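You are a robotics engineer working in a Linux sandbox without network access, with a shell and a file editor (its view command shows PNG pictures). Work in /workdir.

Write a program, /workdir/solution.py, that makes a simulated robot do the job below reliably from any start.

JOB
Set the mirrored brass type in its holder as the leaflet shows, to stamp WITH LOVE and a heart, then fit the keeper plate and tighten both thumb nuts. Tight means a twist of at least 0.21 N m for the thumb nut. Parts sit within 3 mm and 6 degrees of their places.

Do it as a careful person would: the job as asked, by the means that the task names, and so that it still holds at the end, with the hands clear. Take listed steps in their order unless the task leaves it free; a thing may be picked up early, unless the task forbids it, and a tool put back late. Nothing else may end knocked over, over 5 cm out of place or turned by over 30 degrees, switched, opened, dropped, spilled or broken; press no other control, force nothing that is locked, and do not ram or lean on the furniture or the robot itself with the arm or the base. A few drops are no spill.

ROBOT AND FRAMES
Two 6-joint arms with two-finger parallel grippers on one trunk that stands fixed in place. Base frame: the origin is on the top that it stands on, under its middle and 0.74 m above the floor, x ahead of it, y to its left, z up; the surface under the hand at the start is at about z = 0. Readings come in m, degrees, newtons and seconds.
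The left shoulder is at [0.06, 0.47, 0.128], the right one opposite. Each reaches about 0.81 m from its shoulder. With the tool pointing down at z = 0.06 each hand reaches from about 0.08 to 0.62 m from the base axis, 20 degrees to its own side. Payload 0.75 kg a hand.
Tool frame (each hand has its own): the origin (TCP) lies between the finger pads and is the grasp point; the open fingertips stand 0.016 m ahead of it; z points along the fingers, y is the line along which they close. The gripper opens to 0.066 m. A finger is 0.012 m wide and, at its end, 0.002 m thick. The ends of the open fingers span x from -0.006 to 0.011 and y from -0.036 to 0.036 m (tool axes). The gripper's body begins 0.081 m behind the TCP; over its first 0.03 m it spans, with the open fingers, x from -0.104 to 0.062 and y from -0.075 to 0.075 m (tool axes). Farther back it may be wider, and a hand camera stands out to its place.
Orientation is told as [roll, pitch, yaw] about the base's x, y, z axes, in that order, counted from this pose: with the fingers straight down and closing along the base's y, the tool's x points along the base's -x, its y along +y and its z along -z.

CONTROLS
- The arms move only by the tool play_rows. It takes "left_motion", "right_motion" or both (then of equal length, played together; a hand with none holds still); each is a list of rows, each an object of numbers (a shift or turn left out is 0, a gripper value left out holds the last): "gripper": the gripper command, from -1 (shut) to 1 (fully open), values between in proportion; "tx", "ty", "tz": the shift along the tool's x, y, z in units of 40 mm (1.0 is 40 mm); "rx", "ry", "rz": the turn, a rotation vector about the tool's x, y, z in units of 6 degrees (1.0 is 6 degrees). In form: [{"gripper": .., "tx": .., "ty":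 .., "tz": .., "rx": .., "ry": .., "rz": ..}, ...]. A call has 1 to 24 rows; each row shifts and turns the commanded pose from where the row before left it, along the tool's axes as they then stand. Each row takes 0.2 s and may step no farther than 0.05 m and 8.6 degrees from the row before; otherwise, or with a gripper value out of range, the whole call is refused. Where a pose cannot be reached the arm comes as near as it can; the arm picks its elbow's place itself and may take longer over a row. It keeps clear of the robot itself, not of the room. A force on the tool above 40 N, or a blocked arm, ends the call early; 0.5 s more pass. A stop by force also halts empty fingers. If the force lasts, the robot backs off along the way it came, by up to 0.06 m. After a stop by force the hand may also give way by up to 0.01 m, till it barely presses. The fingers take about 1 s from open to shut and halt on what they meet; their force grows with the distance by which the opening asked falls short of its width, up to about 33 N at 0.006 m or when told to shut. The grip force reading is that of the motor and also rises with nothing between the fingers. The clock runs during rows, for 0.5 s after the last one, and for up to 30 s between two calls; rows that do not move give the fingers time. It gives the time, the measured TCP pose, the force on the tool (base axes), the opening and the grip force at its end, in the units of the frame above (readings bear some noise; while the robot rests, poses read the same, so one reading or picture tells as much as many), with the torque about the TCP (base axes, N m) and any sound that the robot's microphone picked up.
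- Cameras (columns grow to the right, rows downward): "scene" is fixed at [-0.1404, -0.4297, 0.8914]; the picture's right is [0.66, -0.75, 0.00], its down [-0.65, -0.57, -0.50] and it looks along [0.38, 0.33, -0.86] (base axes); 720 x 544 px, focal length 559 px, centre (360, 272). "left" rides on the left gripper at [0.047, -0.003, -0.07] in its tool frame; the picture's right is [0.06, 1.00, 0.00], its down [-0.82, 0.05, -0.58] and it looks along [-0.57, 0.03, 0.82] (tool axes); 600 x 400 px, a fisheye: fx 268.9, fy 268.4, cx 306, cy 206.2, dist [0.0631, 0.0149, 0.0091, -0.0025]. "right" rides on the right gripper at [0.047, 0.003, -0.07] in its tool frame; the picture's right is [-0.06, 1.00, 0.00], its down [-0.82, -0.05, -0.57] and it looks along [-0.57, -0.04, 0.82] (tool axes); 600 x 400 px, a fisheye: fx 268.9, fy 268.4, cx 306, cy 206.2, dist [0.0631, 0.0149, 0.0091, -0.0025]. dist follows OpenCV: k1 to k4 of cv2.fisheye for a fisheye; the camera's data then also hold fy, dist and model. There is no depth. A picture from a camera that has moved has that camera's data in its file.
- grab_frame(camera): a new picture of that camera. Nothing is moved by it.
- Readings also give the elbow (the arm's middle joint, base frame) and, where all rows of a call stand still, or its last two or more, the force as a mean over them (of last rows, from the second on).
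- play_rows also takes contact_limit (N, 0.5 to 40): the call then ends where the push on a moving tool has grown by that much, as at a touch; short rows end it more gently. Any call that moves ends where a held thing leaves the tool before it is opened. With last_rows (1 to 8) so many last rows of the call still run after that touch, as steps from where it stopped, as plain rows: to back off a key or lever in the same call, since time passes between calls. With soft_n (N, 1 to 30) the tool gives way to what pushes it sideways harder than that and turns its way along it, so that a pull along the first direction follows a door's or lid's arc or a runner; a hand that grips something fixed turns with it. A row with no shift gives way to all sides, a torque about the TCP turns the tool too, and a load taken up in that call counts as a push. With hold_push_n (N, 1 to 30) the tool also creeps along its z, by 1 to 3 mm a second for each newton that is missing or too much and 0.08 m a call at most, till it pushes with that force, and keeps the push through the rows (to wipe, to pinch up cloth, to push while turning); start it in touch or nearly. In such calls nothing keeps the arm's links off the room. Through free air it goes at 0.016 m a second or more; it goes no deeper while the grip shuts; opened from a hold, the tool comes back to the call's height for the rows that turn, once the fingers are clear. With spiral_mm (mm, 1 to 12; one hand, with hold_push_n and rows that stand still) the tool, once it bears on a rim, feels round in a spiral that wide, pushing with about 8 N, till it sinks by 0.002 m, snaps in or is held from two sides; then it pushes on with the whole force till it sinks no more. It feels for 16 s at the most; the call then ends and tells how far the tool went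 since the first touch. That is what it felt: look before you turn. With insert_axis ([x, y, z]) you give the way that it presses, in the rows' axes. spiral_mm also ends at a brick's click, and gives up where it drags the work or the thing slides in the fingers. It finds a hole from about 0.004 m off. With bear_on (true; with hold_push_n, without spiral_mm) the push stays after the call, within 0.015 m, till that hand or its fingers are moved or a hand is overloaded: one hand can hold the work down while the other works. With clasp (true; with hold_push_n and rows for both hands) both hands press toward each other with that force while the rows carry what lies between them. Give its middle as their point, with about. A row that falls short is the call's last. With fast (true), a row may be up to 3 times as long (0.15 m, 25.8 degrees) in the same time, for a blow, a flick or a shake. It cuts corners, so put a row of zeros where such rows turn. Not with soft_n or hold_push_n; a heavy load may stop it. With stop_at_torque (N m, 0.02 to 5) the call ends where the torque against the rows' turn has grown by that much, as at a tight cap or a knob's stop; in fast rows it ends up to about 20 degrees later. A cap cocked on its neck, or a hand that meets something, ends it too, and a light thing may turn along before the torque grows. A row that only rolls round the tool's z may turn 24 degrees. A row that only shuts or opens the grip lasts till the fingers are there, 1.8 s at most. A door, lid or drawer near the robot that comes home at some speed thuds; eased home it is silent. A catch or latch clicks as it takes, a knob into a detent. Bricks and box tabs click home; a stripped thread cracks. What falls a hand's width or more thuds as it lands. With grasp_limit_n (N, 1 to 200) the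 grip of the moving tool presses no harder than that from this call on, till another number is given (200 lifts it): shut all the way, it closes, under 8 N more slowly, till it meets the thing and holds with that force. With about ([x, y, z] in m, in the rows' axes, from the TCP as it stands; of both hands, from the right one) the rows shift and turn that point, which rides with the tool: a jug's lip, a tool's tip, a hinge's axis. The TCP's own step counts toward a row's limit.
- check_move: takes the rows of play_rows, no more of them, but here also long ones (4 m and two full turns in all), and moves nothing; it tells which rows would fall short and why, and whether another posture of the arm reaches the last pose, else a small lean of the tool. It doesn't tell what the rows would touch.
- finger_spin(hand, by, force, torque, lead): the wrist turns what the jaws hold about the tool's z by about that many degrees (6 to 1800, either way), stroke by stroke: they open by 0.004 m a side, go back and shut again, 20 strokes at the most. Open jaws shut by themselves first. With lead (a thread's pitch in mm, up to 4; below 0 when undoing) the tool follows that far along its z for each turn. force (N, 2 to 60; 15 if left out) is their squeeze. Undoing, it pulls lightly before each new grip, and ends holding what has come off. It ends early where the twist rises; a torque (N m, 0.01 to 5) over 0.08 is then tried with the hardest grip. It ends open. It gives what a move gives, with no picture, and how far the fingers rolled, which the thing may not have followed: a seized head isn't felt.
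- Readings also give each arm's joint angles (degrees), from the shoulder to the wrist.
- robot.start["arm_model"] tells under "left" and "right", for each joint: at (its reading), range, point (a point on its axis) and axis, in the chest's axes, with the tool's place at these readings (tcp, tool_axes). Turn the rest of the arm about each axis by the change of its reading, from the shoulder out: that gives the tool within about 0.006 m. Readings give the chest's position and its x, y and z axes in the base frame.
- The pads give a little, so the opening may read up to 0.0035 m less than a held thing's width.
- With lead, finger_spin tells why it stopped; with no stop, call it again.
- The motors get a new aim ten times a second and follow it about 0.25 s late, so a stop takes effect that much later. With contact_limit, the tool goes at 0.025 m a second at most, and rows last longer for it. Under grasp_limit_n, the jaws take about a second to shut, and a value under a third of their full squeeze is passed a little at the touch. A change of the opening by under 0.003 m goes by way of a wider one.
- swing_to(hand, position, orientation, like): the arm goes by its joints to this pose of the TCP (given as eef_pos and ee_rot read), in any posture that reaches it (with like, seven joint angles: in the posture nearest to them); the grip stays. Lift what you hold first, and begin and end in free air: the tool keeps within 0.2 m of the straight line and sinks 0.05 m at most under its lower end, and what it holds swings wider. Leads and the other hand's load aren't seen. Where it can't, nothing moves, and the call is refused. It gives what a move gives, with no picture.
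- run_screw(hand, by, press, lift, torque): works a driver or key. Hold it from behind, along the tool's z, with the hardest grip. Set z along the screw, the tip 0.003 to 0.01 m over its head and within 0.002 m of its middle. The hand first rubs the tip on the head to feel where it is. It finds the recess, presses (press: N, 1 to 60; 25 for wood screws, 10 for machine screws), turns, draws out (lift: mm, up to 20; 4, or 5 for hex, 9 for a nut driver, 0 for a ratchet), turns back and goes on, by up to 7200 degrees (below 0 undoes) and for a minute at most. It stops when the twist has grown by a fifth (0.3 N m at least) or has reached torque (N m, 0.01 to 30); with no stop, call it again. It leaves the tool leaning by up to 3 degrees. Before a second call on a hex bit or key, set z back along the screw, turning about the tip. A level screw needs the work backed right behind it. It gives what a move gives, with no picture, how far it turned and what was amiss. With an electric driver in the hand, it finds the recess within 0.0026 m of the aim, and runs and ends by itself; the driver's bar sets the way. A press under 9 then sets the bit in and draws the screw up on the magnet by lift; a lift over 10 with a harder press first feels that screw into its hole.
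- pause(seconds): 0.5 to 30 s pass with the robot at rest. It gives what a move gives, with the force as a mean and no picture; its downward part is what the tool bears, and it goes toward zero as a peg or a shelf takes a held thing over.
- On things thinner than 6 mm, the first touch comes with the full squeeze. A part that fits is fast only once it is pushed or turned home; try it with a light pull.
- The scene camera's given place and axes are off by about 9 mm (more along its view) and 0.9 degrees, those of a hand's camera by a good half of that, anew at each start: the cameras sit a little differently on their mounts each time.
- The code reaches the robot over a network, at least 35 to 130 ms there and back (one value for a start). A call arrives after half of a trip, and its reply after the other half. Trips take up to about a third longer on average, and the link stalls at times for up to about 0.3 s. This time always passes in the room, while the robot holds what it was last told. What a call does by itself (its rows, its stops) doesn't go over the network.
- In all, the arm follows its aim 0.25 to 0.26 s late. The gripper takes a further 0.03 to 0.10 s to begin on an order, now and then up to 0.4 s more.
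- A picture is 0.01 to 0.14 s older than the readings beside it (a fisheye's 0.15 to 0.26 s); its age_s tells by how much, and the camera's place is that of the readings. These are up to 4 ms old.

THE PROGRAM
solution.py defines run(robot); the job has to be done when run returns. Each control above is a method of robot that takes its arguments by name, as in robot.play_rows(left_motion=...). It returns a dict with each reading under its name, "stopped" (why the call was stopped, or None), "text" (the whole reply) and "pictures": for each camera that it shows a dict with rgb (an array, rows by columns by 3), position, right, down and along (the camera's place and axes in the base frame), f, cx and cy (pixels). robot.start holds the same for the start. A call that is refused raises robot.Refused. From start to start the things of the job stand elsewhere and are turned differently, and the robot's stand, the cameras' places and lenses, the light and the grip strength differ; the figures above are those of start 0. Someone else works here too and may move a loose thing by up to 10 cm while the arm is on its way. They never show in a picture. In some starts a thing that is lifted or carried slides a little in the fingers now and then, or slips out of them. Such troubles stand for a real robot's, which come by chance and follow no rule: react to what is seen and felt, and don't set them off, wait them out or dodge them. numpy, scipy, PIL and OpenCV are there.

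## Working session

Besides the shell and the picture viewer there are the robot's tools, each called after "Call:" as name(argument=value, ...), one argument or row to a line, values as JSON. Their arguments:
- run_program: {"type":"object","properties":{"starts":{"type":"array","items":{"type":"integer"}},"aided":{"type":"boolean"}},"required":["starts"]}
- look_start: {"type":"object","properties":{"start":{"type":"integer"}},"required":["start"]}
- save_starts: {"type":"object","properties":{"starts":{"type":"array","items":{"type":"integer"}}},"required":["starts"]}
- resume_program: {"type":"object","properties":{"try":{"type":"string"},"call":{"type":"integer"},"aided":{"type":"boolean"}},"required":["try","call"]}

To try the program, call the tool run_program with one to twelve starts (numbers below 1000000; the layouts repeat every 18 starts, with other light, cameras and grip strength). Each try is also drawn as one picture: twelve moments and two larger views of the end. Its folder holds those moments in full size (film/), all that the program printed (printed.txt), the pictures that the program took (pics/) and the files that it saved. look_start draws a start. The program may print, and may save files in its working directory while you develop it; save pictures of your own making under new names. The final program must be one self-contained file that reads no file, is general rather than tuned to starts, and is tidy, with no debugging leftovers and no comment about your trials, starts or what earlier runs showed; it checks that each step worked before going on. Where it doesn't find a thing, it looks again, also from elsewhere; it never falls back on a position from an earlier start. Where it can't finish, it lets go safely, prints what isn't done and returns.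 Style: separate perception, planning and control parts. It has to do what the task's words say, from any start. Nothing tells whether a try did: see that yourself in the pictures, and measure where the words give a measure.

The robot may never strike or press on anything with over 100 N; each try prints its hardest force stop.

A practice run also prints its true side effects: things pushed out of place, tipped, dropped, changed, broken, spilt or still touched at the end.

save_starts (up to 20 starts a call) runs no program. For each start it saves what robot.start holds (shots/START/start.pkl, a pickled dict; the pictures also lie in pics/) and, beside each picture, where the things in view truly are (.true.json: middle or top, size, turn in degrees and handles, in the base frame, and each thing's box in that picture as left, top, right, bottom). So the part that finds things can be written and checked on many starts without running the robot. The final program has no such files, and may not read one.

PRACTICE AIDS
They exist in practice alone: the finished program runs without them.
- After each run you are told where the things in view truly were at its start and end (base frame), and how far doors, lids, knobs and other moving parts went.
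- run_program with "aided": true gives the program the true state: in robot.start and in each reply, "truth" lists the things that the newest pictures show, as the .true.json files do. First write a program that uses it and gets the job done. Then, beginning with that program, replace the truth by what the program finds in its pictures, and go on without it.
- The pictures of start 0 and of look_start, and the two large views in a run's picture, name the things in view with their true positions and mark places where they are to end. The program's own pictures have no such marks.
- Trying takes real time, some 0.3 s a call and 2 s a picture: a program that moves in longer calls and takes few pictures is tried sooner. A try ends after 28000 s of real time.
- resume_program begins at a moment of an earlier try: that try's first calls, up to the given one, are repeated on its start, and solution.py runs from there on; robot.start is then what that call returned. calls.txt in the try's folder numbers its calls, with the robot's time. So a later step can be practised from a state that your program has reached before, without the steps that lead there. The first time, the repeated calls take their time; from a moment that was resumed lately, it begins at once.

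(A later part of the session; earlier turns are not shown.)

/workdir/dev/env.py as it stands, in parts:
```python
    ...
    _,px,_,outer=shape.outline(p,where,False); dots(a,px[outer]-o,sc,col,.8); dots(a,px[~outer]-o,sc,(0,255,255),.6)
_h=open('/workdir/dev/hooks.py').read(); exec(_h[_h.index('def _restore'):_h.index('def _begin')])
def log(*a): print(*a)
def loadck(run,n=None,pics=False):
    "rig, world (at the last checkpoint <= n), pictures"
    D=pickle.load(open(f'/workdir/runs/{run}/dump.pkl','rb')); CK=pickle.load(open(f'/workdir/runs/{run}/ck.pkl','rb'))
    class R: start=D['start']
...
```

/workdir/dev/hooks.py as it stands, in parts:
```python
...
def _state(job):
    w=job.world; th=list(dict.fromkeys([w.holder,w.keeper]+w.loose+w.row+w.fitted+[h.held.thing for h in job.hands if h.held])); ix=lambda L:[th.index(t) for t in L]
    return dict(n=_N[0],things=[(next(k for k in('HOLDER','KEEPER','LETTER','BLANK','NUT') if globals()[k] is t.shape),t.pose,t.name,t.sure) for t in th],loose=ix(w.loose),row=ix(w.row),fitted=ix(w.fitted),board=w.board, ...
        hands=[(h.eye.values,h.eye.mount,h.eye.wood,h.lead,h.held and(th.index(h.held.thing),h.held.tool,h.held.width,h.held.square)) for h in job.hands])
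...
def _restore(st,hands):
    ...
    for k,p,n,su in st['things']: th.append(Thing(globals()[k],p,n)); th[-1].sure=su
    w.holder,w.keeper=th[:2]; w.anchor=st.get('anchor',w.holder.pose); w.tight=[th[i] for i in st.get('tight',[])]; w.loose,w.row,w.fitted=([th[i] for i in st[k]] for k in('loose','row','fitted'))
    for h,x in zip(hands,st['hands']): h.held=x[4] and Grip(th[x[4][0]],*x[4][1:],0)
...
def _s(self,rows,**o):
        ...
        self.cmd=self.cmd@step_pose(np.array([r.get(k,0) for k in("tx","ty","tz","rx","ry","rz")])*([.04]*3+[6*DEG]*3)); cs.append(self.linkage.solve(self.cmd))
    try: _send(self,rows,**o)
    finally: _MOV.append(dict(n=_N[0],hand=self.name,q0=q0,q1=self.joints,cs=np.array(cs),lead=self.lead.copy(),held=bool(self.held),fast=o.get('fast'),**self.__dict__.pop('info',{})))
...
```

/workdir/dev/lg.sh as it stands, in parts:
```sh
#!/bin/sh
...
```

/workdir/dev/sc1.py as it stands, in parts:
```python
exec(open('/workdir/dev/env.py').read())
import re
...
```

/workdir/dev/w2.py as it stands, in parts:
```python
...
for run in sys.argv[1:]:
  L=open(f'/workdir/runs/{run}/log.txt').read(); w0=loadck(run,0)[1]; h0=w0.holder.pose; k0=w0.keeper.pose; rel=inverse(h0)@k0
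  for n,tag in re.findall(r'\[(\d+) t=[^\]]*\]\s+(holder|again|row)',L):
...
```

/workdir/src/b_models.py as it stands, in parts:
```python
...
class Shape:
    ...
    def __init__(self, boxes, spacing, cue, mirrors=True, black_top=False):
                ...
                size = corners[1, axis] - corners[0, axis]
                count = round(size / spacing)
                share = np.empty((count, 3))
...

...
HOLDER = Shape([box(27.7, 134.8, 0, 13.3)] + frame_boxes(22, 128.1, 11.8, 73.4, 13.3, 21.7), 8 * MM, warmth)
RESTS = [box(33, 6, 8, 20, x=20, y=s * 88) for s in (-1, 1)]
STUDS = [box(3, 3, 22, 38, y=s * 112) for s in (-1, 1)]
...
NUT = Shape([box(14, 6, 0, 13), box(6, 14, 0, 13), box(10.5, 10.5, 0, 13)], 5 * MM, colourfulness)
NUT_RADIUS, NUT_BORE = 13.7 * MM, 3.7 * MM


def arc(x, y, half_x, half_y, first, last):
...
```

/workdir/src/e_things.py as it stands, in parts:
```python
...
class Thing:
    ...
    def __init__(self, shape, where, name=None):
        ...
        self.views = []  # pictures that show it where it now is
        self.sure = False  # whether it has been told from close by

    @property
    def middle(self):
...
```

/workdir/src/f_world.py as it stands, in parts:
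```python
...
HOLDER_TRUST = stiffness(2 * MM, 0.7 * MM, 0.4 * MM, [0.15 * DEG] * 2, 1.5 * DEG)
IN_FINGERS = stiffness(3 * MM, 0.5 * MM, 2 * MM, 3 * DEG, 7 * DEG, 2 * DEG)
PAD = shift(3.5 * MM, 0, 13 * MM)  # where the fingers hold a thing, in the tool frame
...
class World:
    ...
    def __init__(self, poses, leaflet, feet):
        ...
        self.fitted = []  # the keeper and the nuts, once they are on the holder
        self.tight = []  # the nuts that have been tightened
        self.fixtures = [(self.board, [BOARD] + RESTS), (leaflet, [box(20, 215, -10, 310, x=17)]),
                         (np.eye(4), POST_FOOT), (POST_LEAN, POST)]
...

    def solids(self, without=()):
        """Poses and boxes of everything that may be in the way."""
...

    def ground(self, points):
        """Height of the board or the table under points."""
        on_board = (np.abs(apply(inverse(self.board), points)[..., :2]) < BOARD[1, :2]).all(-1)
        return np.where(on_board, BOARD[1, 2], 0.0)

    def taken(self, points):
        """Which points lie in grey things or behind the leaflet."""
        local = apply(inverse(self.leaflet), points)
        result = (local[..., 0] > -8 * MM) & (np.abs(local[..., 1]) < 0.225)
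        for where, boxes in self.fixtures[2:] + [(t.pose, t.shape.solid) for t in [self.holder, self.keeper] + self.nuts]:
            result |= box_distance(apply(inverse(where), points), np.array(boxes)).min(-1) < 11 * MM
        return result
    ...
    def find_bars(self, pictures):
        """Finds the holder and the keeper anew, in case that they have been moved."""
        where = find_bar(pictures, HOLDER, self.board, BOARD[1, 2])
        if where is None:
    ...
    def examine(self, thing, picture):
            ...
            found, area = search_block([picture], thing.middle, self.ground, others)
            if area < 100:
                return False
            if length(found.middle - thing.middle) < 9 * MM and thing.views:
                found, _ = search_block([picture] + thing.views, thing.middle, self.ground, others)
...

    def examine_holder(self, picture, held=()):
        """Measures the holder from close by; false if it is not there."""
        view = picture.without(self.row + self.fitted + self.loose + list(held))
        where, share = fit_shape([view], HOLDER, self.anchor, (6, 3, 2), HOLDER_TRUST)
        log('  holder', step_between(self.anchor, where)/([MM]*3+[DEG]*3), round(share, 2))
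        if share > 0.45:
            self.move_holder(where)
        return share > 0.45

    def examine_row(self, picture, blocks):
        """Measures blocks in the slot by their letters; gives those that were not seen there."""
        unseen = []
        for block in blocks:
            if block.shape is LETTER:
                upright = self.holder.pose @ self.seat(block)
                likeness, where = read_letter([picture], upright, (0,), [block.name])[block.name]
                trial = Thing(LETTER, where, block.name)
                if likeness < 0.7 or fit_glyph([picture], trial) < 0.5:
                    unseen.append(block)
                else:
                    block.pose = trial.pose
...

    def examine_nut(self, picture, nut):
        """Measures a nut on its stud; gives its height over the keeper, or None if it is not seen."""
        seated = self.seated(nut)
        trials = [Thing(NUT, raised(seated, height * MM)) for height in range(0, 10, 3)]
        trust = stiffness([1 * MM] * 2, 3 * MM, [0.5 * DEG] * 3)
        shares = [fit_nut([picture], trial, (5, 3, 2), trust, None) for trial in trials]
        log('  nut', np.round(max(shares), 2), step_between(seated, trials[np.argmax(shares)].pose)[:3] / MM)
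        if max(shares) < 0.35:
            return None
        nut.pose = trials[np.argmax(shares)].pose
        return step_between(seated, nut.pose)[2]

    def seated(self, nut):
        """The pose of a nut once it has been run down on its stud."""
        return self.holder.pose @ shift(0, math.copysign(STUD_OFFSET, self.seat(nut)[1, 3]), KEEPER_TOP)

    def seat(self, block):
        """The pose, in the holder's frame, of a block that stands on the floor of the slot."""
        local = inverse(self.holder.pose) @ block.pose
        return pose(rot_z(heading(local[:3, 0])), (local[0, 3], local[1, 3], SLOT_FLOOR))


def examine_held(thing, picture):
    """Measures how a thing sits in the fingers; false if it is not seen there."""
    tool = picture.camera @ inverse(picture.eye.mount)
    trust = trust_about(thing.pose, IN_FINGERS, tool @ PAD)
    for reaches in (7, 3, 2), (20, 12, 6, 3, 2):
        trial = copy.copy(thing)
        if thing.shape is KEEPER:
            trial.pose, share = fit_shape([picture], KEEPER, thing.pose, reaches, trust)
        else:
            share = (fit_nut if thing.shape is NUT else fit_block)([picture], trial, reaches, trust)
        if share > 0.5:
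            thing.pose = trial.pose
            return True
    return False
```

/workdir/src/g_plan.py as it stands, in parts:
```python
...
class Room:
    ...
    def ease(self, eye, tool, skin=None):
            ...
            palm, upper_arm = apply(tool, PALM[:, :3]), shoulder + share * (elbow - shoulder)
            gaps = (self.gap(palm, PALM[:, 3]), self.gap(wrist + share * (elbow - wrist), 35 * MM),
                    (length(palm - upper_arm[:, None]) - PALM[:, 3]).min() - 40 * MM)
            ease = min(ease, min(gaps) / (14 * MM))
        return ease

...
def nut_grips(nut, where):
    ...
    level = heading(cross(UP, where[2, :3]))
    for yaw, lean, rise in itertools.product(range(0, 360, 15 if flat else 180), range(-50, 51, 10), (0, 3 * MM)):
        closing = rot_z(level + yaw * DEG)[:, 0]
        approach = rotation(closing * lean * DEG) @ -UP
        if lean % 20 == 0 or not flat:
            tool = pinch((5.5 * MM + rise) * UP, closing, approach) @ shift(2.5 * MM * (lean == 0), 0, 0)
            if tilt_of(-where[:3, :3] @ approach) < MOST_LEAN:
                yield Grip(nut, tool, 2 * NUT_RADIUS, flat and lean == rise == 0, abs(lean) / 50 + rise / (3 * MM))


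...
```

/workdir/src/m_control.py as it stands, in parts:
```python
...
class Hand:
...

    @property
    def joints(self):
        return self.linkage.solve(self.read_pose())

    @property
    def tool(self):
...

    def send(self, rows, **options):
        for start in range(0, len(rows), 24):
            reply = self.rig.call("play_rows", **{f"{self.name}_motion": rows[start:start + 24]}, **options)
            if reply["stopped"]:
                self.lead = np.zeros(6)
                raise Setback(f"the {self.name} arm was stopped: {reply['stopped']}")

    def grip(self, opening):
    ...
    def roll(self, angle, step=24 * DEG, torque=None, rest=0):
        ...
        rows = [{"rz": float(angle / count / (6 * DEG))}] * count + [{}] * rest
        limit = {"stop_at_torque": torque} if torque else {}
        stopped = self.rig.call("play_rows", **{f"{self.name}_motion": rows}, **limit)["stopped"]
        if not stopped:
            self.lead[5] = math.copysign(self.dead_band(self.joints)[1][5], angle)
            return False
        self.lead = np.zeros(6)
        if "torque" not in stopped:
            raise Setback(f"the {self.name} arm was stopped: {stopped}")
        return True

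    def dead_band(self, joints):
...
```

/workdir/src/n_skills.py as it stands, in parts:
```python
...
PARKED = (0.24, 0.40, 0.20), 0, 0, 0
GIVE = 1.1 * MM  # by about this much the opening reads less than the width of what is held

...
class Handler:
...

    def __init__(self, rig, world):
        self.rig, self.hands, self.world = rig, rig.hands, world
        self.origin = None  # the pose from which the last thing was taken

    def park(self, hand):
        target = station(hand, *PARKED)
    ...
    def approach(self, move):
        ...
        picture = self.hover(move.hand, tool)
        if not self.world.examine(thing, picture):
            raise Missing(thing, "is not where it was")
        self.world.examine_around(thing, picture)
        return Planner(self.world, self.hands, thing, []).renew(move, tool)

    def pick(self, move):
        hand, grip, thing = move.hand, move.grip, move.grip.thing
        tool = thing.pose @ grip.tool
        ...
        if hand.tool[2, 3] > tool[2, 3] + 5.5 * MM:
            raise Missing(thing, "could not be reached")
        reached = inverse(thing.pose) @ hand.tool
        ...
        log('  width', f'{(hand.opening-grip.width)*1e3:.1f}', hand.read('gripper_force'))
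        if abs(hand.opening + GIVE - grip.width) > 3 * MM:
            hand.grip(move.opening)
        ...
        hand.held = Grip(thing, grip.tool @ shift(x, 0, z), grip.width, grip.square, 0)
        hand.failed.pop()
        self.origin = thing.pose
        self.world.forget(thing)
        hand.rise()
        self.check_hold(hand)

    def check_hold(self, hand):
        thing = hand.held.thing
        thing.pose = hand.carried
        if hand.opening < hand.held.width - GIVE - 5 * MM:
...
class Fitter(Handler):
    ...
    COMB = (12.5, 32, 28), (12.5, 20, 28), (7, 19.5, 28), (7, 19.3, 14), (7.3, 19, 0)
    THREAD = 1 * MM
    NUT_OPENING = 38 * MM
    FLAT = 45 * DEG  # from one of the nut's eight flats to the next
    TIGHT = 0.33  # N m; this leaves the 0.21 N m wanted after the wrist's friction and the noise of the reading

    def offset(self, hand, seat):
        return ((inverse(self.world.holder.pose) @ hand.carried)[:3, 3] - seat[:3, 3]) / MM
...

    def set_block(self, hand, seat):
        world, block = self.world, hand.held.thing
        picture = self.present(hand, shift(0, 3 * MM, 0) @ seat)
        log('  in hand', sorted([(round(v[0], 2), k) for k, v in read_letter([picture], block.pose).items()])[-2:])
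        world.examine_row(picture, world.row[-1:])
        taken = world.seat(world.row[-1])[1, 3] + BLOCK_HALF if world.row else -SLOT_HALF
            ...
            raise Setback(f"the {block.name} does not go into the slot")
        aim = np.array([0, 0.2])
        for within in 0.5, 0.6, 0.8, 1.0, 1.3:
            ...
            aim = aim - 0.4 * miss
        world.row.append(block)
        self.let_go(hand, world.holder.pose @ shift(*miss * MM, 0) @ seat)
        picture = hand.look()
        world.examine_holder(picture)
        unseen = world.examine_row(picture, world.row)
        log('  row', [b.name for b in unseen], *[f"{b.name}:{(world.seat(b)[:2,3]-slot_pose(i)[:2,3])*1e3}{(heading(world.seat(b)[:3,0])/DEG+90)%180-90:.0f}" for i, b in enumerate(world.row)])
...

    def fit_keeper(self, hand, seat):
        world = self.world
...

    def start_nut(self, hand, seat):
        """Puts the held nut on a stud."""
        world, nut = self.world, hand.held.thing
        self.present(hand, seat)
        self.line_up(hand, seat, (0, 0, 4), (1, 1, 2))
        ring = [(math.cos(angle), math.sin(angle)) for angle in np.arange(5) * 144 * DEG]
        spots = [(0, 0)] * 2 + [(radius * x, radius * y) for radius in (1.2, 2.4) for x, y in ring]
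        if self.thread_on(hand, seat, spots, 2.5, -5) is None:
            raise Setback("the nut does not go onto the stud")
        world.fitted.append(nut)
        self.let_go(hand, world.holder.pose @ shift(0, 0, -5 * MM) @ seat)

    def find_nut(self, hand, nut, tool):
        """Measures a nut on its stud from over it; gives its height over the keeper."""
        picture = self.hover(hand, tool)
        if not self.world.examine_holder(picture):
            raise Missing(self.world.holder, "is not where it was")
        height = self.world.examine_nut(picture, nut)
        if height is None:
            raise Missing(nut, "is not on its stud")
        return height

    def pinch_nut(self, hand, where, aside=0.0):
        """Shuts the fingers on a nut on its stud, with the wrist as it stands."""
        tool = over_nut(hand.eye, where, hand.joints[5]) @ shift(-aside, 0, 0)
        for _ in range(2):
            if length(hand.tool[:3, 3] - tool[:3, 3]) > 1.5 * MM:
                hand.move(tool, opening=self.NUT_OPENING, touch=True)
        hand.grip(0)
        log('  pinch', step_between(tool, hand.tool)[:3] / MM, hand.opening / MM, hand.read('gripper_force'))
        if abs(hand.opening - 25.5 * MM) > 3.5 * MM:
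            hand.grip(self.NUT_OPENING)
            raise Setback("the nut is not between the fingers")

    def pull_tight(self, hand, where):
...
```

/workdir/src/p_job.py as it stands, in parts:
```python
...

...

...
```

```bash
cd /workdir; for r in 0 1 4 14; do grep pinch runs/023_start$r/log.txt | head -1 | awk '{printf "%s ", $NF}'; done; echo; for r in 18 19 20 21 24 27 30 33; do grep ' width ' runs/018_start$r/log.txt | head -1 | awk '{printf "%s ", $NF}'; done; echo; W=150 dev/lg.sh 023_start1 'pulled' | head -3; W=150 dev/lg.sh 023_start4 'pulled' | head -2
python3 - <<'E'
import re
def sub(f,a,b,cnt=1):
    s=open(f).read(); assert s.count(a)>=1,(f,a); open(f,'w').write(s.replace(a,b,cnt))
def between(f,a,b,new):
    s=open(f).read(); i=s.index(a); j=s.index(b,i) if b else len(s); open(f,'w').write(s[:i]+new+s[j:])
B,F,G,M,N,P=(f'/workdir/src/{x}.py' for x in('b_models','f_world','g_plan','m_control','n_skills','p_job'))
sub(B,'''RESTS = [''','''CLOSED_HOLDER = Shape([*HOLDER.boxes, *frame_boxes(21, 127.6, 9, 73, 21.7, 27)], 8 * MM, warmth)  # with the keeper
RESTS = [''')
sub(B,'''NUT_RADIUS, NUT_BORE = 13.7 * MM, 3.7 * MM
''','''NUT_RADIUS, NUT_BORE = 13.7 * MM, 3.7 * MM
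THREAD, THREAD_LENGTH = 1 * MM, 6 * MM  # the pitch, and how high over the keeper a nut takes the thread
''')
sub(F,'''IN_FINGERS =''','''PUSHED = stiffness([8 * MM] * 2, 0.5 * MM, [0.2 * DEG] * 2, 4 * DEG)
IN_FINGERS =''')
sub(F,'''        self.tight = []  # the nuts that have been tightened
''','''        self.travel = {}  # how far each nut on a stud has yet to run down
        self.tight = []  # the nuts that have been tightened
''')
sub(F,'''    def solids(self''','''    @property
    def holder_shape(self):
        return CLOSED_HOLDER if self.keeper in self.fitted else HOLDER

    def solids(self''')
sub(F,'find_bar(pictures, HOLDER, self.board, BOARD[1, 2])','find_bar(pictures, self.holder_shape, self.board, BOARD[1, 2])')
between(F,'    def examine_holder','    def examine_row','''    def examine_holder(self, picture, held=()):
        """Measures the holder from close by, also if it has been pushed a little; false if it is not there."""
        def fit(start):
            self.move_holder(start)
            view = picture.without([*self.row, *self.fitted, *self.loose, *held])
            return fit_shape([view], HOLDER, start, (6, 3, 2), HOLDER_TRUST)

        first, view = self.anchor, picture.without([*self.row, *self.loose, *held])
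        best, most = fit(first)
        for along in 0, 9 * MM, -9 * MM:
            pushed, _ = fit_shape([view], self.holder_shape, first @ shift(0, along, 0), (20, 10, 5), PUSHED)
            if length(apply(pushed, STUDS) - apply(best, STUDS)).max() > 2.5 * MM:
                where, share = fit(pushed)
                if share > max(most + 0.1, 0.45):
                    self.anchor, best, most = where, where, share
        log('  holder', step_between(first, best)/([MM]*3+[DEG]*3), round(most, 2), 'PUSHED' * (self.anchor is not first))
        self.move_holder(best if most > 0.4 else first)
        return most > 0.4

''')
between(F,'    def examine_nut','    def seat(self','''    def examine_nut(self, picture, nut):
        """Measures a nut on its stud; false if it is not seen to sit square there."""
        expected = self.on_stud(nut)
        trust = stiffness([2 * MM] * 2, 0.3 * MM, [0.5 * DEG] * 3)
        trials = [Thing(NUT, expected @ shift(x * MM, y * MM, 0)) for x, y in ((0, 0), (2, 0), (-2, 0), (0, 2), (0, -2))]
        shares = [fit_nut([picture], trial, (5, 3, 2), trust, None) for trial in trials]
        log('  nut', np.round(shares, 2), step_between(expected, trials[np.argmax(shares)].pose)[:3] / MM)
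        nut.pose = trials[np.argmax(shares)].pose if max(shares) > 0.4 else expected
        return max(shares) > 0.4

    def on_stud(self, nut):
        """The pose that a nut should have on its stud."""
        stud = math.copysign(STUD_OFFSET, self.seat(nut)[1, 3])
        return self.holder.pose @ shift(0, stud, KEEPER_TOP + max(self.travel[nut], 0))

    def run_down(self, nut, angle):
        """Notes that a nut has been turned clockwise by an angle."""
        before = max(self.travel[nut], 0)
        self.travel[nut] = min(self.travel[nut] - THREAD * angle / (360 * DEG), THREAD_LENGTH)
        nut.pose = nut.pose @ shift(0, 0, max(self.travel[nut], 0) - before)

    def misses(self):
        """How far along the slot each letter of the row stands from its place."""
        return {index: self.seat(block)[1, 3] - slot_pose(index)[1, 3]
                for index, block in enumerate(self.row) if block.shape is LETTER}

''')
sub(F,'''            trial.pose, share = fit_shape([picture], KEEPER, thing.pose, reaches, trust)
''','''            trial.pose, share = fit_shape([picture], KEEPER, thing.pose, reaches, trust)
            # Only its far end is seen, which is too little to tell a small shift along its length.
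            if abs(step_between(thing.pose, trial.pose)[1]) < 4.5 * MM:
                firm = trust + stiffness(1, 0.03 * MM, [1] * 4)
                trial.pose, _ = fit_shape([picture], KEEPER, thing.pose, reaches, firm)
''')
sub(G,'''            gaps = (self.gap(palm, PALM[:, 3]), self.gap(wrist + share * (elbow - wrist), 35 * MM),
                    (length(palm - upper_arm[:, None]) - PALM[:, 3]).min() - 40 * MM)
            ease = min(ease, min(gaps) / (14 * MM))
''','''            gap = min(self.gap(palm, PALM[:, 3]), self.gap(wrist + share * (elbow - wrist), 35 * MM))
            # The robot keeps the hand well away from its own upper arm.
            own_gap = (length(palm - upper_arm[:, None]) - PALM[:, 3]).min() - 55 * MM
            ease = min(ease, gap / (14 * MM), own_gap / (75 * MM))
''')
sub(G,'''itertools.product(range(0, 360, 15 if flat else 180), range(-50, 51, 10), (0, 3 * MM)):
''','''itertools.product(range(0, 360, 15), range(-50, 51, 10), (0, 3 * MM)):
''')
sub(G,'''        if lean % 20 == 0 or not flat:
''','''        if lean % 20 == 0 if flat else abs(where[2, :3] @ closing) < 0.45:
''')
sub(G,'''                yield Grip(nut, tool, 2 * NUT_RADIUS, flat and lean == rise == 0, abs(lean) / 50 + rise / (3 * MM))
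''','''                cost = abs(lean) / 50 + rise / (3 * MM) + 2 * abs(where[2, :3] @ closing)
                yield Grip(nut, tool, 2 * NUT_RADIUS, flat and lean == rise == 0, cost)
''')
sub(M,'''        limit = {"stop_at_torque": torque} if torque else {}
        stopped = self.rig.call("play_rows", **{f"{self.name}_motion": rows}, **limit)["stopped"]
        if not stopped:
            self.lead[5] = math.copysign(self.dead_band(self.joints)[1][5], angle)
            return False
        self.lead = np.zeros(6)
        if "torque" not in stopped:
            raise Setback(f"the {self.name} arm was stopped: {stopped}")
        return True
''','''        if not self.send(rows, **({"stop_at_torque": torque} if torque else {})):
            return True
        self.lead[5] = math.copysign(self.dead_band(self.joints)[1][5], angle)
        return False
''')
sub(M,'''    def send(self, rows, **options):
''','''    def send(self, rows, **options):
        """Plays rows; false if the torque that was asked for has ended them."""
''')
sub(M,'''                raise Setback(f"the {self.name} arm was stopped: {reply['stopped']}")
''','''                if "stop_at_torque" in options and "torque" in reply["stopped"]:
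                    return False
                raise Setback(f"the {self.name} arm was stopped: {reply['stopped']}")
        return True
''')
sub('/workdir/dev/hooks.py','try: _send(self,rows,**o)','try: return _send(self,rows,**o)')
sub('/workdir/dev/hooks.py','tight=ix(w.tight),','tight=ix(w.tight),travel={th.index(k):v for k,v in w.travel.items() if k in th},')
sub('/workdir/dev/hooks.py',"w.tight=[th[i]","w.travel={th[k]:v for k,v in st.get('travel',{}).items()}; w.tight=[th[i]")
sub(N,'''    THREAD = 1 * MM
''','')
sub(N,"TIGHT = 0.33  #","TIGHT = 0.29  #")
between(N,'    def start_nut',None,'''    def start_nut(self, hand, seat):
        """Puts the held nut on a stud."""
        world, nut = self.world, hand.held.thing
        self.present(hand, seat)
        self.line_up(hand, seat, (0, 0, 4), (0.8, 0.8, 2))
        ring = [(math.cos(angle), math.sin(angle)) for angle in np.arange(5) * 144 * DEG]
        spots = [(0, 0)] * 2 + [(radius * x, radius * y) for radius in (1.2, 2.4) for x, y in ring]
        if self.thread_on(hand, seat, spots, 2.5, -5.5) is None:
            raise Setback("the nut does not go onto the stud")
        world.fitted.append(nut)
        world.travel[nut] = THREAD_LENGTH
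        self.let_go(hand, world.holder.pose @ seat)

    def find_nut(self, hand, nut, wrist):
        """Measures the holder and a nut from over its stud; false if the nut is not seen to sit square."""
        picture = self.hover(hand, over_nut(hand.eye, self.world.on_stud(nut), wrist))
        if not self.world.examine_holder(picture):
            raise Missing(self.world.holder, "is not where it was")
        return self.world.examine_nut(picture, nut)

    def pinch_nut(self, hand, nut, aside=0.0):
        """Shuts the fingers on a nut on its stud, with the wrist as it stands."""
        tool = over_nut(hand.eye, nut.pose, hand.joints[5]) @ shift(-aside, 0, 0)
        for _ in range(2):
            if length(hand.tool[:3, 3] - tool[:3, 3]) > 1.5 * MM:
                hand.move(tool, opening=self.NUT_OPENING, touch=True)
        hand.grip(0)
        log('  pinch', step_between(tool, hand.tool)[:3] / MM, round(hand.opening / MM, 1))
        width = hand.opening
        if abs(width - 25.5 * MM) > 3.5 * MM:
            hand.grip(self.NUT_OPENING)
            raise Missing(nut, "is not on its stud") if width < 10 * MM else Setback("the fingers miss the nut")

    def stroke(self, hand, nut, angle):
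        """Turns a nut by one stroke of the wrist, slowly where it may come home; true if it gets firm."""
        self.pinch_nut(hand, nut)
        start = hand.joints[5]
        near = angle > 0 and self.world.travel[nut] < THREAD * (angle / (360 * DEG) + 0.7)
        firm = hand.roll(angle, (4 if near else 20) * DEG, torque=(0.1 if near else 0.2) if angle > 0 else None)
        self.world.run_down(nut, hand.joints[5] - start)
        log('  stroke', firm, round((hand.joints[5] - start) / DEG), round(hand.twist, 2), round(hand.opening / MM, 1), round(self.world.travel[nut] / MM, 1))
        hand.grip(self.NUT_OPENING)
        return firm

    def back_off(self, hand, nut, angle):
        """Turns a nut backward by strokes till it leaves the thread and can settle square on it."""
        turns = (THREAD_LENGTH - self.world.travel[nut]) / THREAD
        for _ in range(1 + math.ceil(turns * 360 * DEG / angle) if self.world.travel[nut] > 3 * MM else 0):
            hand.roll(angle)
            self.stroke(hand, nut, -angle)

    def pull_tight(self, hand, nut):
        """Turns a nut bit by bit with the middle of the pads; true once it has twice withstood enough."""
        self.pinch_nut(hand, nut, PAD[0, 3])
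        twists = []
        while len(twists) < 20 and sum(twist > self.TIGHT for twist in twists) < 2 and hand.opening > 23 * MM:
            hand.roll(2.5 * DEG, rest=2)
            twists.append(hand.twist)
        log('  pulled', np.array(twists), hand.opening / MM)
        hand.grip(self.NUT_OPENING)
        return sum(twist > self.TIGHT for twist in twists) >= 2

    def tighten(self, nut):
        """Runs a nut down stroke by stroke and pulls it tight."""
        world = self.world
        hand, first, last = plan_strokes(Room(world, world.fitted), self.hands, world.on_stud(nut))
        log('  strokes', hand.name, round(first / DEG), round(last / DEG))
        for _ in range(2):
            if not self.find_nut(hand, nut, first):
                self.back_off(hand, nut, last - first)
                continue
            break
        for _ in range(math.ceil((max(world.travel[nut], 0) / THREAD + 2) * 360 * DEG / (last - first))):
            firm = self.stroke(hand, nut, last - hand.joints[5])
            hand.roll(-self.FLAT * math.floor((hand.joints[5] - first) / self.FLAT + 0.2))
            if firm:
                self.find_nut(hand, nut, hand.joints[5])
            if firm and self.pull_tight(hand, nut):
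                if world.travel[nut] > 3 * MM:
                    self.back_off(hand, nut, last - hand.joints[5])
                    raise Setback("the nut jams above the keeper")
                world.tight.append(nut)
                return
        raise Setback("the nut does not get tight")
''')
E
python3 dev/p1.py 14 1 3 2>&1 | cut -c1-420
```

```text
32.8 23.3 33.4 
27.7 32.9 32.8 33.1 21.0 20.5 24.2 29.7 
[174 t=296] pulled False [0.25, 0.25, 0.28, 0.31, 0.34, ('again', 0.25, 25.5), 0.31, 0.33, 0.28, 0.25, 0.23, 0.22, 0.09, 0.04, 0.08, 0.12, 0.1, 0.13, 
[209 t=332] pulled False [0.38, ('again', 0.24, 25.4), 0.37, ('again', 0.22, 25.5), 0.35, ('again', 0.21, 25.7), 0.4, ('again', 0.28, 26.1), 0.32, 0.3
[242 t=365] pulled False [0.33, ('again', 0.26, 25.2), 0.34, ('again', 0.26, 25.2), 0.31, 0.31, 0.3, 0.23, 0.25, -0.01, 0.33, 0.13, 0.17, 0.13, 0.22, 
[148 t=284] pulled True [0.22, 0.27, 0.31, 0.35, ('again', 0.16, 25.2), 0.4, ('again', 0.26, 25.2), 0.4, ('again', 0.31, 25.2), 0.54, ('again', 0.35, 
[295 t=490] pulled True [0.37, ('again', 0.29, 25.2), 0.45, ('again', 0.36, 25.3)] 25.3
14 1s W:l(27,-1)r I:r T:r H:r bl:l L:r O:l V:r E:r.8 he:l ke:l nu:r.7/21>40(17,12)l nu:r
1 3s W:l I:r T:r H:l bl:l L:r O:l V:r.6 E:l he:l ke:l nu:l/14>30(12,14)l nu:l(23,-6)r
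3 7s W:r I:r T:r H:r bl:l L:r/10>10(13,6)l/50>40(12,8)l O:l V:r E:r he:l(11,6)l.6/40>50(12,8)l ke:l nu:l/4>40(12,12)l nu:l(12,-4)r
```

```bash
cd /workdir; cat > dev/ed.py <<'E'
def sub(f,a,b,cnt=1):
    s=open(f).read(); assert s.count(a)>=1,(f,a); open(f,'w').write(s.replace(a,b,cnt))
def between(f,a,b,new):
    s=open(f).read(); i=s.index(a); j=s.index(b,i) if b else len(s); open(f,'w').write(s[:i]+new+s[j:])
B,C,D,T,F,G,M,N,P=(f'/workdir/src/{x}.py' for x in('b_models','c_vision','d_calibrate','e_things','f_world','g_plan','m_control','n_skills','p_job'))
E
python3 - <<'E'
exec(open('/workdir/dev/ed.py').read())
between(N,'    def stroke(self','    def pull_tight','''    def stroke(self, hand, nut, wrist):
        """Turns a nut till the wrist has an angle, slowly where it may come home; true if it gets firm."""
        self.pinch_nut(hand, nut)
        start = hand.joints[5]
        if wrist < start:
            firm = hand.roll(wrist - start, 12 * DEG)
        elif self.world.travel[nut] > THREAD * ((wrist - start) / (360 * DEG) + 0.7):
            firm = hand.roll(wrist - start, 20 * DEG, torque=0.2)
        else:
            firm = hand.roll(wrist - start, 4 * DEG, torque=0.1)
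        self.world.run_down(nut, hand.joints[5] - start)
        log('  stroke', firm, round((hand.joints[5] - start) / DEG), round(hand.twist, 2), round(hand.opening / MM, 1), round(self.world.travel[nut] / MM, 1))
        hand.grip(self.NUT_OPENING)
        return firm

    def wind_back(self, hand, wrist):
        """Rolls the open hand back to about this angle, so that it again faces two of the nut's flats."""
        flats = math.floor((hand.joints[5] - wrist) / self.FLAT + 0.2)
        if flats > 0:
            hand.roll(-flats * self.FLAT)

    def back_off(self, hand, nut, first, last):
        """Turns a nut backward till it leaves the thread, so that it can settle square on it."""
        turns = (THREAD_LENGTH - self.world.travel[nut]) / THREAD
        for _ in range(1 + math.ceil(turns * 360 * DEG / (last - first))):
            hand.roll(last - hand.joints[5])
            self.stroke(hand, nut, first)

''')
between(N,'        for _ in range(2):\n            if not self.find_nut',None,'''        for _ in range(2):
            if self.find_nut(hand, nut, first) or world.travel[nut] < THREAD_LENGTH / 2:
                break
            self.back_off(hand, nut, first, last)
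        turns = max(world.travel[nut], 0) / THREAD + 2
        for _ in range(math.ceil(turns * 360 * DEG / (last - first))):
            self.wind_back(hand, first)
            if self.stroke(hand, nut, last):
                self.wind_back(hand, first)
                self.find_nut(hand, nut, hand.joints[5])
                if self.pull_tight(hand, nut):
                    break
        else:
            raise Setback("the nut does not get tight")
        if world.travel[nut] > THREAD_LENGTH / 2:
            self.back_off(hand, nut, first, last)
            raise Setback("the nut jams above the keeper")
        world.tight.append(nut)
''')
sub(N,'''        if not self.world.examine(thing, picture):
            raise Missing(thing, "is not where it was")
''','''        confirmed, thing.confirmed = thing.confirmed, False
        if not self.world.examine(thing, picture) and not confirmed:
            move.hand.failed.append(tool)
            raise Missing(thing, "is not where it was")
''')
sub(N,'''    def pick(self, move):
        hand,''','''    def grasp(self, move):
        """Comes down on a thing from over it and shuts the fingers on it."""
        hand,''')
sub(N,'''            raise Missing(thing, "could not be reached")''','''            raise Setback(f"the {hand.name} hand does not get down to the {thing.name or 'block'}")''')
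sub(N,'''        if abs(hand.opening + GIVE - grip.width) > 3 * MM:''','''        if abs(hand.opening + GIVE - grip.width) > (1.4 if thing.shape in (LETTER, BLANK) else 3) * MM:''')
sub(N,'GIVE = 1.1 * MM','GIVE = 1 * MM')
sub(N,'''        hand.failed.pop()
        self.origin = thing.pose
        self.world.forget(thing)
        hand.rise()
        self.check_hold(hand)
''','''        hand.failed.pop()

    def pick(self, move):
        self.grasp(move)
        self.origin = move.grip.thing.pose
        self.world.forget(move.grip.thing)
        move.hand.rise()
        self.check_hold(move.hand)
''')
between(N,"        log('  in hand'","        world.examine_row(picture, world.row[-1:])",'''        if self.misread(hand, picture):
            raise Setback("the block in the hand is another, or turned another way, than it seemed")
''')
between(N,"        aim = np.array([0, 0.2])","        picture = hand.look()",'''        world.row.append(block)
        self.shift_home(hand, seat, 3.5)
''')
sub(N,'''    def set_block(self''','''    def misread(self, hand, picture):
        """Reads the letter of the held block once more; true if it clearly is not as was thought."""
        block = hand.held.thing
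        seen = copy.copy(block)
        lead = self.world.name_block(seen, [picture])
        facing = seen.pose[:3, 0] @ block.pose[:3, 0]
        log('  in hand', seen.name, round(lead, 2), round(facing, 2))
        if lead < 0.5 or seen.name == block.name and (facing > 0.7 or block.name in SYMMETRIC):
            return False
        change = inverse(block.pose) @ seen.pose
        block.name, block.pose, self.origin = seen.name, seen.pose, self.origin @ change
        hand.held.tool = inverse(change) @ hand.held.tool
        return True

    def shift_home(self, hand, seat, lift):
        """Shifts a block that is held in the slot to its seat, lifted by so much, and lets it go."""
        aim = self.SPARE
        for within in 0.5, 0.6, 0.8, 1.0, 1.3:
            reached = self.steer(hand, seat, (*aim, lift), (*aim, -1), step=2 * MM, touch=True)[:2]
            if (np.abs(reached - self.SPARE) < (2 * within, within)).all():
                break
            aim = aim - 0.4 * (reached - self.SPARE)
        self.let_go(hand, self.world.holder.pose @ shift(*reached * MM, 0) @ seat)

    def set_block(self''')
sub(N,'''    NUT_OPENING =''','''    SPARE = np.array([0, 0.6])  # a block is set a little to the left, as the next one may push it back
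    NUT_OPENING =''')
sub(N,'''    def fit_keeper(self''','''    def measure_row(self):
        """How far along the slot each letter stands from its place, as the mean of two views."""
        world, views = self.world, []
        for picture in self.look_at(apply(world.holder.pose, (SLOT_FLOOR + GLYPH_TOP) * UP), 2, 0.14):
            if world.examine_holder(picture):
                unseen = world.examine_row(picture, world.row)
                views.append([world.seat(block)[1, 3] - slot_pose(index)[1, 3]
                              if block.shape is LETTER and block not in unseen else None
                              for index, block in enumerate(world.row)])
                log('  misses', *['-' if m is None else f'{m / MM:.1f}' for m in views[-1]])
        if not views:
            raise Missing(world.holder, "is not where it was")
        seen = ([miss for miss in misses if miss is not None] for misses in zip(*views))
        return {index: np.mean(misses) for index, misses in enumerate(seen) if misses}

    def even_row(self):
        """Checks the row; blocks that have been pushed along the slot are shifted back."""
        world = self.world
        for _ in range(3):
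            misses = self.measure_row()
            worst = max(misses.values(), key=abs, default=0)
            if abs(worst) < 2.1 * MM:
                return
            # The block that stands first in the way back takes the others along.
            index = (max if worst > 0 else min)(i for i, miss in misses.items() if miss * np.sign(worst) > 1.3 * MM)
            block = world.row[index]
            moves = Planner(world, self.hands, block, []).moves(block.pose, True)
            if not moves:
                break
            hand = moves[0].hand
            picture = self.hover(hand, block.pose @ moves[0].grip.tool)
            world.examine_holder(picture)
            world.examine_row(picture, [block])
            self.grasp(moves[0])
            self.shift_home(hand, slot_pose(index) @ pose(rot_z(0 if world.seat(block)[0, 0] > 0 else 180 * DEG)), 0.5)
        print("The row could not be made even.")

    def fit_keeper(self''')
between(N,'''                picture = hand.look()
                unseen = world.examine_row(picture, world.row)
                log('  row', [b.name for b in unseen], *[f"{b.name}:{(world.seat(b)[:2,3]-slot_pose(i)[:2,3])*1e3}" for''','                return\n','')
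between(F,'    def misses(self)','    def seat(self','')
sub(F,'''            if area < 100:
                return False''','''            if area < 100:
                thing.name = name
                return False''')
between(F,'    def ground(self','    def taken(self','''    def ground(self, points):
        """Height of what lies under points: the table, the board, the holder's rails or the keeper."""
        height = np.zeros(points.shape[:-1])
        for where, top in ((self.board, BOARD[1]), (self.holder.pose, (22 * MM, 128 * MM, RAIL_TOP)),
                           (self.keeper.pose, (21 * MM, 128 * MM, KEEPER.height))):
            local = apply(inverse(where), points)
            over = (np.abs(local[..., :2]) < top[:2]).all(-1)
            height = np.maximum(height, over * (points[..., 2] - local[..., 2] + top[2]))
        return height

''')
sub(T,'''        self.sure = False  # whether it has been told from close by
''','''        self.sure = False  # whether it has been told from close by
        self.confirmed = False  # whether a search has just found it where a single look had missed it
''')
sub(P,'''            self.world.take_stock(self.look_at(thing.middle, 4, 0.22), around(thing.middle, 0.14))
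''','''            self.world.take_stock(self.look_at(thing.middle, 4, 0.22), around(thing.middle, 0.14))
            for found in self.world.loose:
                found.confirmed = length(found.middle - thing.middle) < 6 * MM
''')
sub(P,'''    for lift in 0, 30 * MM, 15 * MM:
''','''    for lift in 0, 30 * MM, 15 * MM:
        for eye in eyes:
            eye.set(np.zeros(18))
''')
sub(P,'''        self.surveys = 0
''','''        self.surveys = 0
        self.checked = -1  # how many parts were fitted over the row when it was last checked
''')
sub(P,'''        elif not world.fitted:
''','''        elif self.checked < min(len(world.fitted), 1):
            self.even_row()
            self.checked = len(world.fitted)
        elif not world.fitted:
''')
sub(P,'range(120)','range(160)'); sub(P,'setbacks > 25','setbacks > 35')
E
grep -n "ground(" src/*.py | cut -c1-150; sed -n '/def set_block/,/def measure_row/p' src/n_skills.py | cut -c1-130
```

```text
src/e_things.py:205:    places[:, 2] = ground(places)
src/e_things.py:230:    grid[..., 2] = ground(grid) + 9 * MM
src/e_things.py:271:    flat = shift(seed[0], seed[1], ground(seed))
src/e_things.py:290:    grid[..., 2] = np.maximum(ground(grid) + NUT.height, 15 * MM)
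src/f_world.py:54:    def ground(self, points):
src/g_plan.py:186:        spots[:, 2] = self.world.ground(spots)
    def set_block(self, hand, seat):
        world, block = self.world, hand.held.thing
        picture = self.present(hand, shift(0, 3 * MM, 0) @ seat)
        if self.misread(hand, picture):
            raise Setback("the block in the hand is another, or turned another way, than it seemed")
        world.examine_row(picture, world.row[-1:])
        taken = world.seat(world.row[-1])[1, 3] + BLOCK_HALF if world.row else -SLOT_HALF
        least, most = (np.array([taken + BLOCK_HALF, SLOT_HALF - BLOCK_HALF]) - seat[1, 3]) / MM
        aside = min(least + 3, most - 1.5)
        self.line_up(hand, seat, (0, least + 4, 40), (1.8, 1.8, 3))
        self.steer(hand, seat, (0, least + 4, 22), (0, aside, 12), step=8 * MM)
        spots = [(x, aside + y) for x, y in ((0, 0), (0, 0), (1, 0), (-1, 0), (0, -1), (2, -1), (-2, -1), (0, -2))]
        if self.thread_on(hand, seat, spots, 11.5, 2.3) is None:
            raise Setback(f"the {block.name} does not go into the slot")
        world.row.append(block)
        self.shift_home(hand, seat, 3.5)
        picture = hand.look()
        world.examine_holder(picture)
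        unseen = world.examine_row(picture, world.row)
        log('  row', [b.name for b in unseen], *[f"{b.name}:{(world.seat(b)[:2,3]-slot_pose(i)[:2,3])*1e3}{(heading(world.seat(b)[
        if block in unseen:
            raise Missing(block, "does not stand in the slot")

    def measure_row(self):
```

```bash
cd /workdir; python3 - <<'E'
exec(open('/workdir/dev/ed.py').read())
sub(P,'''        self.checked = -1  # how many parts were fitted over the row when it was last checked
''','')
between(P,'        elif self.checked <','        elif not world.fitted','''        elif self.row_checks:
            self.row_checks -= 1
            self.even_row()
            self.row_checks = 0
''')
sub(N,'''    def offset(self''','''    def __init__(self, rig, world):
        super().__init__(rig, world)
        self.row_checks = 2  # how often a check of the row is still to be tried

    def offset(self''')
sub(N,'''        world = self.world
        along = (''','''        world, self.row_checks = self.world, 2
        along = (''')
sub(N,'''            self.grasp(moves[0])
''','''            try:
                self.grasp(moves[0])
            except Missing:
                continue
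''')
sub(P,'''            if hand.held:
                hand.rise()
''','''            if hand.held and hand.held.thing in self.world.row:
                self.let_go(hand, hand.carried)
            elif hand.held:
                hand.rise()
''')
E
cat > dev/h3.py <<'E'
exec(open('/workdir/dev/env.py').read())
import re
# holder fits on recorded pictures with an empty hand
L=[]
def log(*a): L.append(a)
for run in sys.argv[1:]:
    lines=open(f'/workdir/runs/{run}/log.txt').read().split('\n'); out=[]
    ns=[(int(l[1:].split()[0]),float(l.split()[-1])) for l in lines if re.search(r'\]   holder \[',l)]
    held={int(l[1:].split()[0]) for l in lines if ' held ' in l}; CK=pickle.load(open(f'/workdir/runs/{run}/ck.pkl','rb')); t0=time.process_time()
    for n,old in [x for x in ns if x[0] not in held][:16]:
        nxt=[k for k in CK if k>=n]; rig,w=loadck(run,min(nxt) if nxt else n); w.travel={t:0 for t in w.fitted[1:]}
        try: p=getpic(run,n,rig)
        except ValueError: continue
        a=w.anchor; res=[]
        for d in (np.eye(4),shift(.004,.012,0)@pose(rot_z(1.5*DEG))):
            w.anchor=a@d; ok=w.examine_holder(p); res.append((w.holder.pose,L[-1][2],L[-1][3]))
        out.append(f"{n}:{old:.2f}>{res[0][1]:.2f}{res[0][2][:1]}/{res[1][1]:.2f}e{length(apply(res[0][0],STUDS)-apply(res[1][0],STUDS)).max()*1e3:.0f}")
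    print(run,' '.join(out).replace('0.','.'),f'{(time.process_time()-t0)/len(out)/2:.2f}s')
E
python3 dev/h3.py 018_start19 018_start27 018_start33 018_start18
```

```text
018_start19 64:.85>.85/.85e1 119:.88>.88/.89e0 136:.88>.87/.84e0 153:.89>.89/.89e0 169:.93>.93/.92e1 186:.89>.89/.87e1 203:.96>.95/.96e0 221:.88>.87/.86e0 239:.89>.91/.88e1 254:.90>.85/.92e0 0.08s
018_start27 63:.90>.90/.88e1 81:.82>.83/.83e12 98:.69>.71/.62e12 155:.74>.72/.71e0 174:.84>.84/.86e1 211:.84>.83/.85e0 238:.80>.81/.81e12 274:.82>.82/.76e13 291:.78>.76/.78e0 306:.74>.75/.72e12 0.08s
018_start33 76:.75>.75/.75e1 92:.75>.75/.78e1 174:.89>.89/.90e0 190:.75>.75/.76e1 233:.73>.74/.76e1 249:.77>.77/.77e1 265:.71>.70/.74e1 282:.83>.84/.83e0 311:.81>.78/.82e0 332:.78>.78/.71e12 0.09s
018_start18 76:.70>.70/.71e1 95:.67>.69/.72e1 123:.70>.70/.69e1 139:.74>.74/.73e0 155:.73>.74/.75e1 173:.76>.75/.74e0 192:.82>.82/.79e12 208:.86>.86/.84e0 223:.90>.90/.88e0 239:.85>.85/.87e0 0.09s
```

```bash
cd /workdir; sed -i 's/max(most + 0.1, 0.45)/max(most + 0.04, 0.45)/' src/f_world.py; cat > dev/h4.py <<'E'
exec(open('/workdir/dev/env.py').read())
L=[]
def log(*a): L.append(a)
for run,ns,ck in(('023_start0',(175,190,267,269,319,348,351,383,399,414),None),('018_start27',(376,394,495),380),('018_start33',(404,421),405),('018_start19',(332,349,411),333),('018_start21',(368,378),369)):
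    out=[]
    for n in ns:
        rig,w=loadck(run,ck); w.fitted=w.fitted[:1]
        try: p=getpic(run,n,rig)
        except ValueError: continue
        a=w.anchor; res=[]
        for d in (np.eye(4),shift(.004,.012,0)@pose(rot_z(1.5*DEG)),shift(-.005,-.006,0)):
            w.anchor=a@d; ok=w.examine_holder(p); res.append((w.holder.pose,L[-1][2],L[-1][3]))
        w.move_holder(res[0][0]); s=np.sign(apply(inverse(w.holder.pose),p.camera[:3,3])[1]); nut=Thing(NUT,w.holder.pose@shift(0,s*.112,.03)); sh=[]
        for tr in(0,.003,.006): w.travel[nut]=tr; w.examine_nut(p,nut); sh.append(L[-1][1].max())
        out.append(f"{n}:{res[0][1]:.2f}{res[0][2][:1]}"+''.join(f"/{r[1]:.2f}e{length(apply(res[0][0],STUDS)-apply(r[0],STUDS)).max()*1e3:.0f}" for r in res[1:])+' N'+','.join(f'{x:.2f}' for x in sh))
    print(run,' | '.join(out).replace('0.','.'))
rig,w=loadck('018_start19',349); D=pickle.load(open('/workdir/runs/018_start19/dump.pkl','rb')); P=[getpic('018_start19',p[0],rig) for p in D['pics'] if 352<p[0]<=403]
old=w.holder.pose; w.find_bars(P); print(len(P),step_between(old,w.holder.pose)/([MM]*3+[DEG]*3))
E
python3 dev/h4.py 2>&1 | tail -8
```

```text
023_start0 175:.88/.91e2/.85e3 N.73,.73,.46 | 190:.36/.57e13/.52e2 N.44,.56,.71 | 267:.54/.55e0/.55e1 N.73,.62,.50 | 269:.57/.60e1/.61e1 N.75,.58,.42 | 319:.55/.55e0/.55e0 N.73,.58,.46 | 348:.58/.57e0/.58e0 N.73,.62,.40 | 351:.67/.53e22/.59e9 N.75,.58,.44 | 383:.84/.84e0/.84e0 N.75,.58,.38 | 399:.77/.80e0/.77e0 N.90,.46,.46 | 414:.48/.48e0/.48e0 N.73,.48,.35
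018_start27 376:.85P/.86e0/.87e10 N.96,.69,.40 | 394:.79P/.84e0/.84e0 N.10,.12,.14 | 495:.96P/.67e22/.93e0 N.75,.73,.48
018_start33 404:.96P/.32e9/.96e0 N.90,.65,.44 | 421:.75P/.66e3/.75e6 N.39,.40,.18
018_start19 332:.74P/.15e25/.79e5 N.81,.85,.27 | 349:.04/.05e14/.33e8 N.21,.17,.17 | 411:.65P/.03e25/.68e0 N.75,.61,.14
018_start21 368:.10/.12e14/.11e8 N.23,.27,.25 | 378:.07/.10e14/.09e8 N.10,.15,.17
22 [-5.03 -4.87  1.29  0.13  0.35  3.50]
```

```bash
cd /workdir; python3 - <<'E'
exec(open('/workdir/dev/ed.py').read())
sub(B,'count = round(size / spacing)','count = round(size / np.broadcast_to(spacing, 3)[axis])')
sub(B,'''CLOSED_HOLDER = Shape([*HOLDER.boxes, *frame_boxes(21, 127.6, 9, 73, 21.7, 27)], 8 * MM, warmth)  # with the keeper
''','''# To find the holder again, without and with the keeper on it, its short ends are given more weight.
OPEN_HOLDER, CLOSED_HOLDER = (Shape([*HOLDER.boxes, *keeper], np.array([2.5, 8, 8]) * MM, warmth)
                              for keeper in ([], frame_boxes(21, 127.6, 9, 73, 21.7, 27)))
''')
sub(F,'else HOLDER','else OPEN_HOLDER')
between(F,'        def fit(start)','    def examine_row','''        view, shape, first = picture.without([*self.row, *self.loose, *held]), self.holder_shape, self.anchor
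        _, unmoved = fit_shape([view], shape, first, (5, 3), HOLDER_TRUST)
        fits = [fit_shape([view], shape, first @ shift(0, along * MM, 0), (20, 10, 5, 3), PUSHED)
                for along in (0, 9, -9)]
        pushed, share = max(fits, key=lambda fit: fit[1])
        if share > max(unmoved + 0.05, 0.35) and length(apply(pushed, STUDS) - apply(first, STUDS)).max() > 2.5 * MM:
            self.anchor = pushed
        self.move_holder(self.anchor)
        where, fine = fit_shape([view.without(self.fitted)], HOLDER, self.anchor, (6, 3, 2), HOLDER_TRUST)
        log('  holder', step_between(first, where)/([MM]*3+[DEG]*3), round(fine, 2), 'PUSHED' * (self.anchor is not first), round(unmoved, 2), round(share, 2))
        if fine > 0.4:
            self.move_holder(where)
        return fine > 0.4

''')
E
sed -i 's/{res\[0\]\[1\]:.2f}{res\[0\]\[2\]\[:1\]}"+/{res[0][1]:.2f}{res[0][2][:1]}({res[0][3][0]:.2f},{res[0][3][1]:.2f})"+/; s/L\[-1\]\[3\]))/L[-1][3],L[-1][4:]))/; s/+. N.+.,.\.join(f.{x:\.2f}. for x in sh)//' dev/h4.py; python3 dev/h4.py 2>&1 | tail -8; python3 dev/h3.py 018_start27 018_start33 018_start18 018_start24
```

```text
018_start21 368:.10(.11,.16)/.12e14/.11e8 | 378:.10(.08,.18)/.07e14/.04e8
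Traceback (most recent call last):
  File "/workdir/dev/h4.py", line 18, in <module>
    old=w.holder.pose; w.find_bars(P); print(len(P),step_between(old,w.holder.pose)/([MM]*3+[DEG]*3))
                       ~~~~~~~~~~~^^^
  File "/workdir/src/f_world.py", line 81, in find_bars
    raise Setback("the holder is not to be seen")
Setback: the holder is not to be seen
018_start27 63:.90>.90/.90e1 81:.82>.83/.83e1 98:.69>.71/.71e0 155:.74>.74/.72e0 174:.84>.84/.87e1 211:.84>.83/.85e1 238:.80>.80/.82e1 274:.82>.82/.82e23 291:.78>.76/.79e0 306:.74>.74/.72e11 0.08s
018_start33 76:.75>.75/.75e1 92:.75>.75/.76e1 174:.89>.89/.88e1 190:.75>.75/.78e1 233:.73>.73/.78e1 249:.77>.77/.77e1 265:.71>.72/.75e1 282:.83>.82/.82e0 311:.81>.79/.81e0 332:.78>.78/.79e0 0.10s
018_start18 76:.70>.70/.71e1 95:.67>.69/.71e2 123:.70>.69/.72e2 139:.74>.74/.75e0 155:.73>.73/.72e0 173:.76>.76/.76e0 192:.82>.82/.83e0 208:.86>.84/.84e0 223:.90>.90/.90e0 239:.85>.85/.85e0 0.09s
018_start24 141:.85>.85/.84e2 159:.78>.79/.79e2 199:.87>.88/.87e0 217:.81>.81/.81e1 236:.82>.82/.84e0 263:.77>.78/.79e0 282:.78>.79/.80e0 300:.76>.78/.81e0 325:.76>.73/.77e0 345:.80>.80/.79e0 0.12s
```

```bash
cd /workdir; sed -i 's/^old=w.holder.pose.*/old=w.holder.pose\nfor sh in(HOLDER,OPEN_HOLDER,CLOSED_HOLDER):\n    wh,s=fit_shape(P,sh,old,(14,8,4,3),stiffness([8*MM]*3,[2*DEG,5*DEG,3*DEG])); print(round(s,2),step_between(old,wh)\/([MM]*3+[DEG]*3))\nims=[]\nfor p in best_views(P,wh[:3,3],2): a=p.rgb.copy(); wire(a,p,CLOSED_HOLDER,wh); ims.append(a)\nsave("\/tmp\/m.png",grid(ims,2))/' dev/h4.py; python3 dev/h4.py 2>&1 | tail -8
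```

```text
023_start0 175:.88(.36,.45)/.88e2/.85e3 | 190:.36(.33,.33)/.57e13/.43e9 | 267:.54(.33,.36)/.53e0/.55e0 | 269:.57(.31,.38)/.58e1/.60e1 | 319:.55(.41,.41)/.55e0/.55e0 | 348:.58(.54,.54)/.59e0/.60e1 | 351:.67(.51,.58)/.52e1/.52e1 | 383:.84(.45,.45)/.84e0/.84e0 | 399:.77(.47,.50)/.80e0/.77e0 | 414:.48(.33,.30)/.12e15/.06e8
018_start27 376:.88P(.30,.62)/.87e0/.87e10 | 394:.79P(.16,.69)/.79e0/.79e0 | 495:.89P(.27,.47)/.33e17/.86e0
018_start33 404:.96P(.43,.57)/.29e17/.96e0 | 421:.00(.13,.35)/.66e34/.66e17
018_start19 332:.79P(.17,.57)/.00e21/.33e5 | 349:.04(.06,.22)/.05e14/.33e8 | 411:.07(.10,.24)/.03e14/.14e8
018_start21 368:.10(.11,.16)/.12e14/.11e8 | 378:.10(.08,.18)/.07e14/.04e8
0.39 [-6.02 -4.67  3.08 -1.07  6.29  3.35]
0.38 [-6.15 -4.57  3.11 -0.85  7.15  3.29]
0.48 [-5.17 -4.76  0.88  0.38 -0.23  3.37]
```

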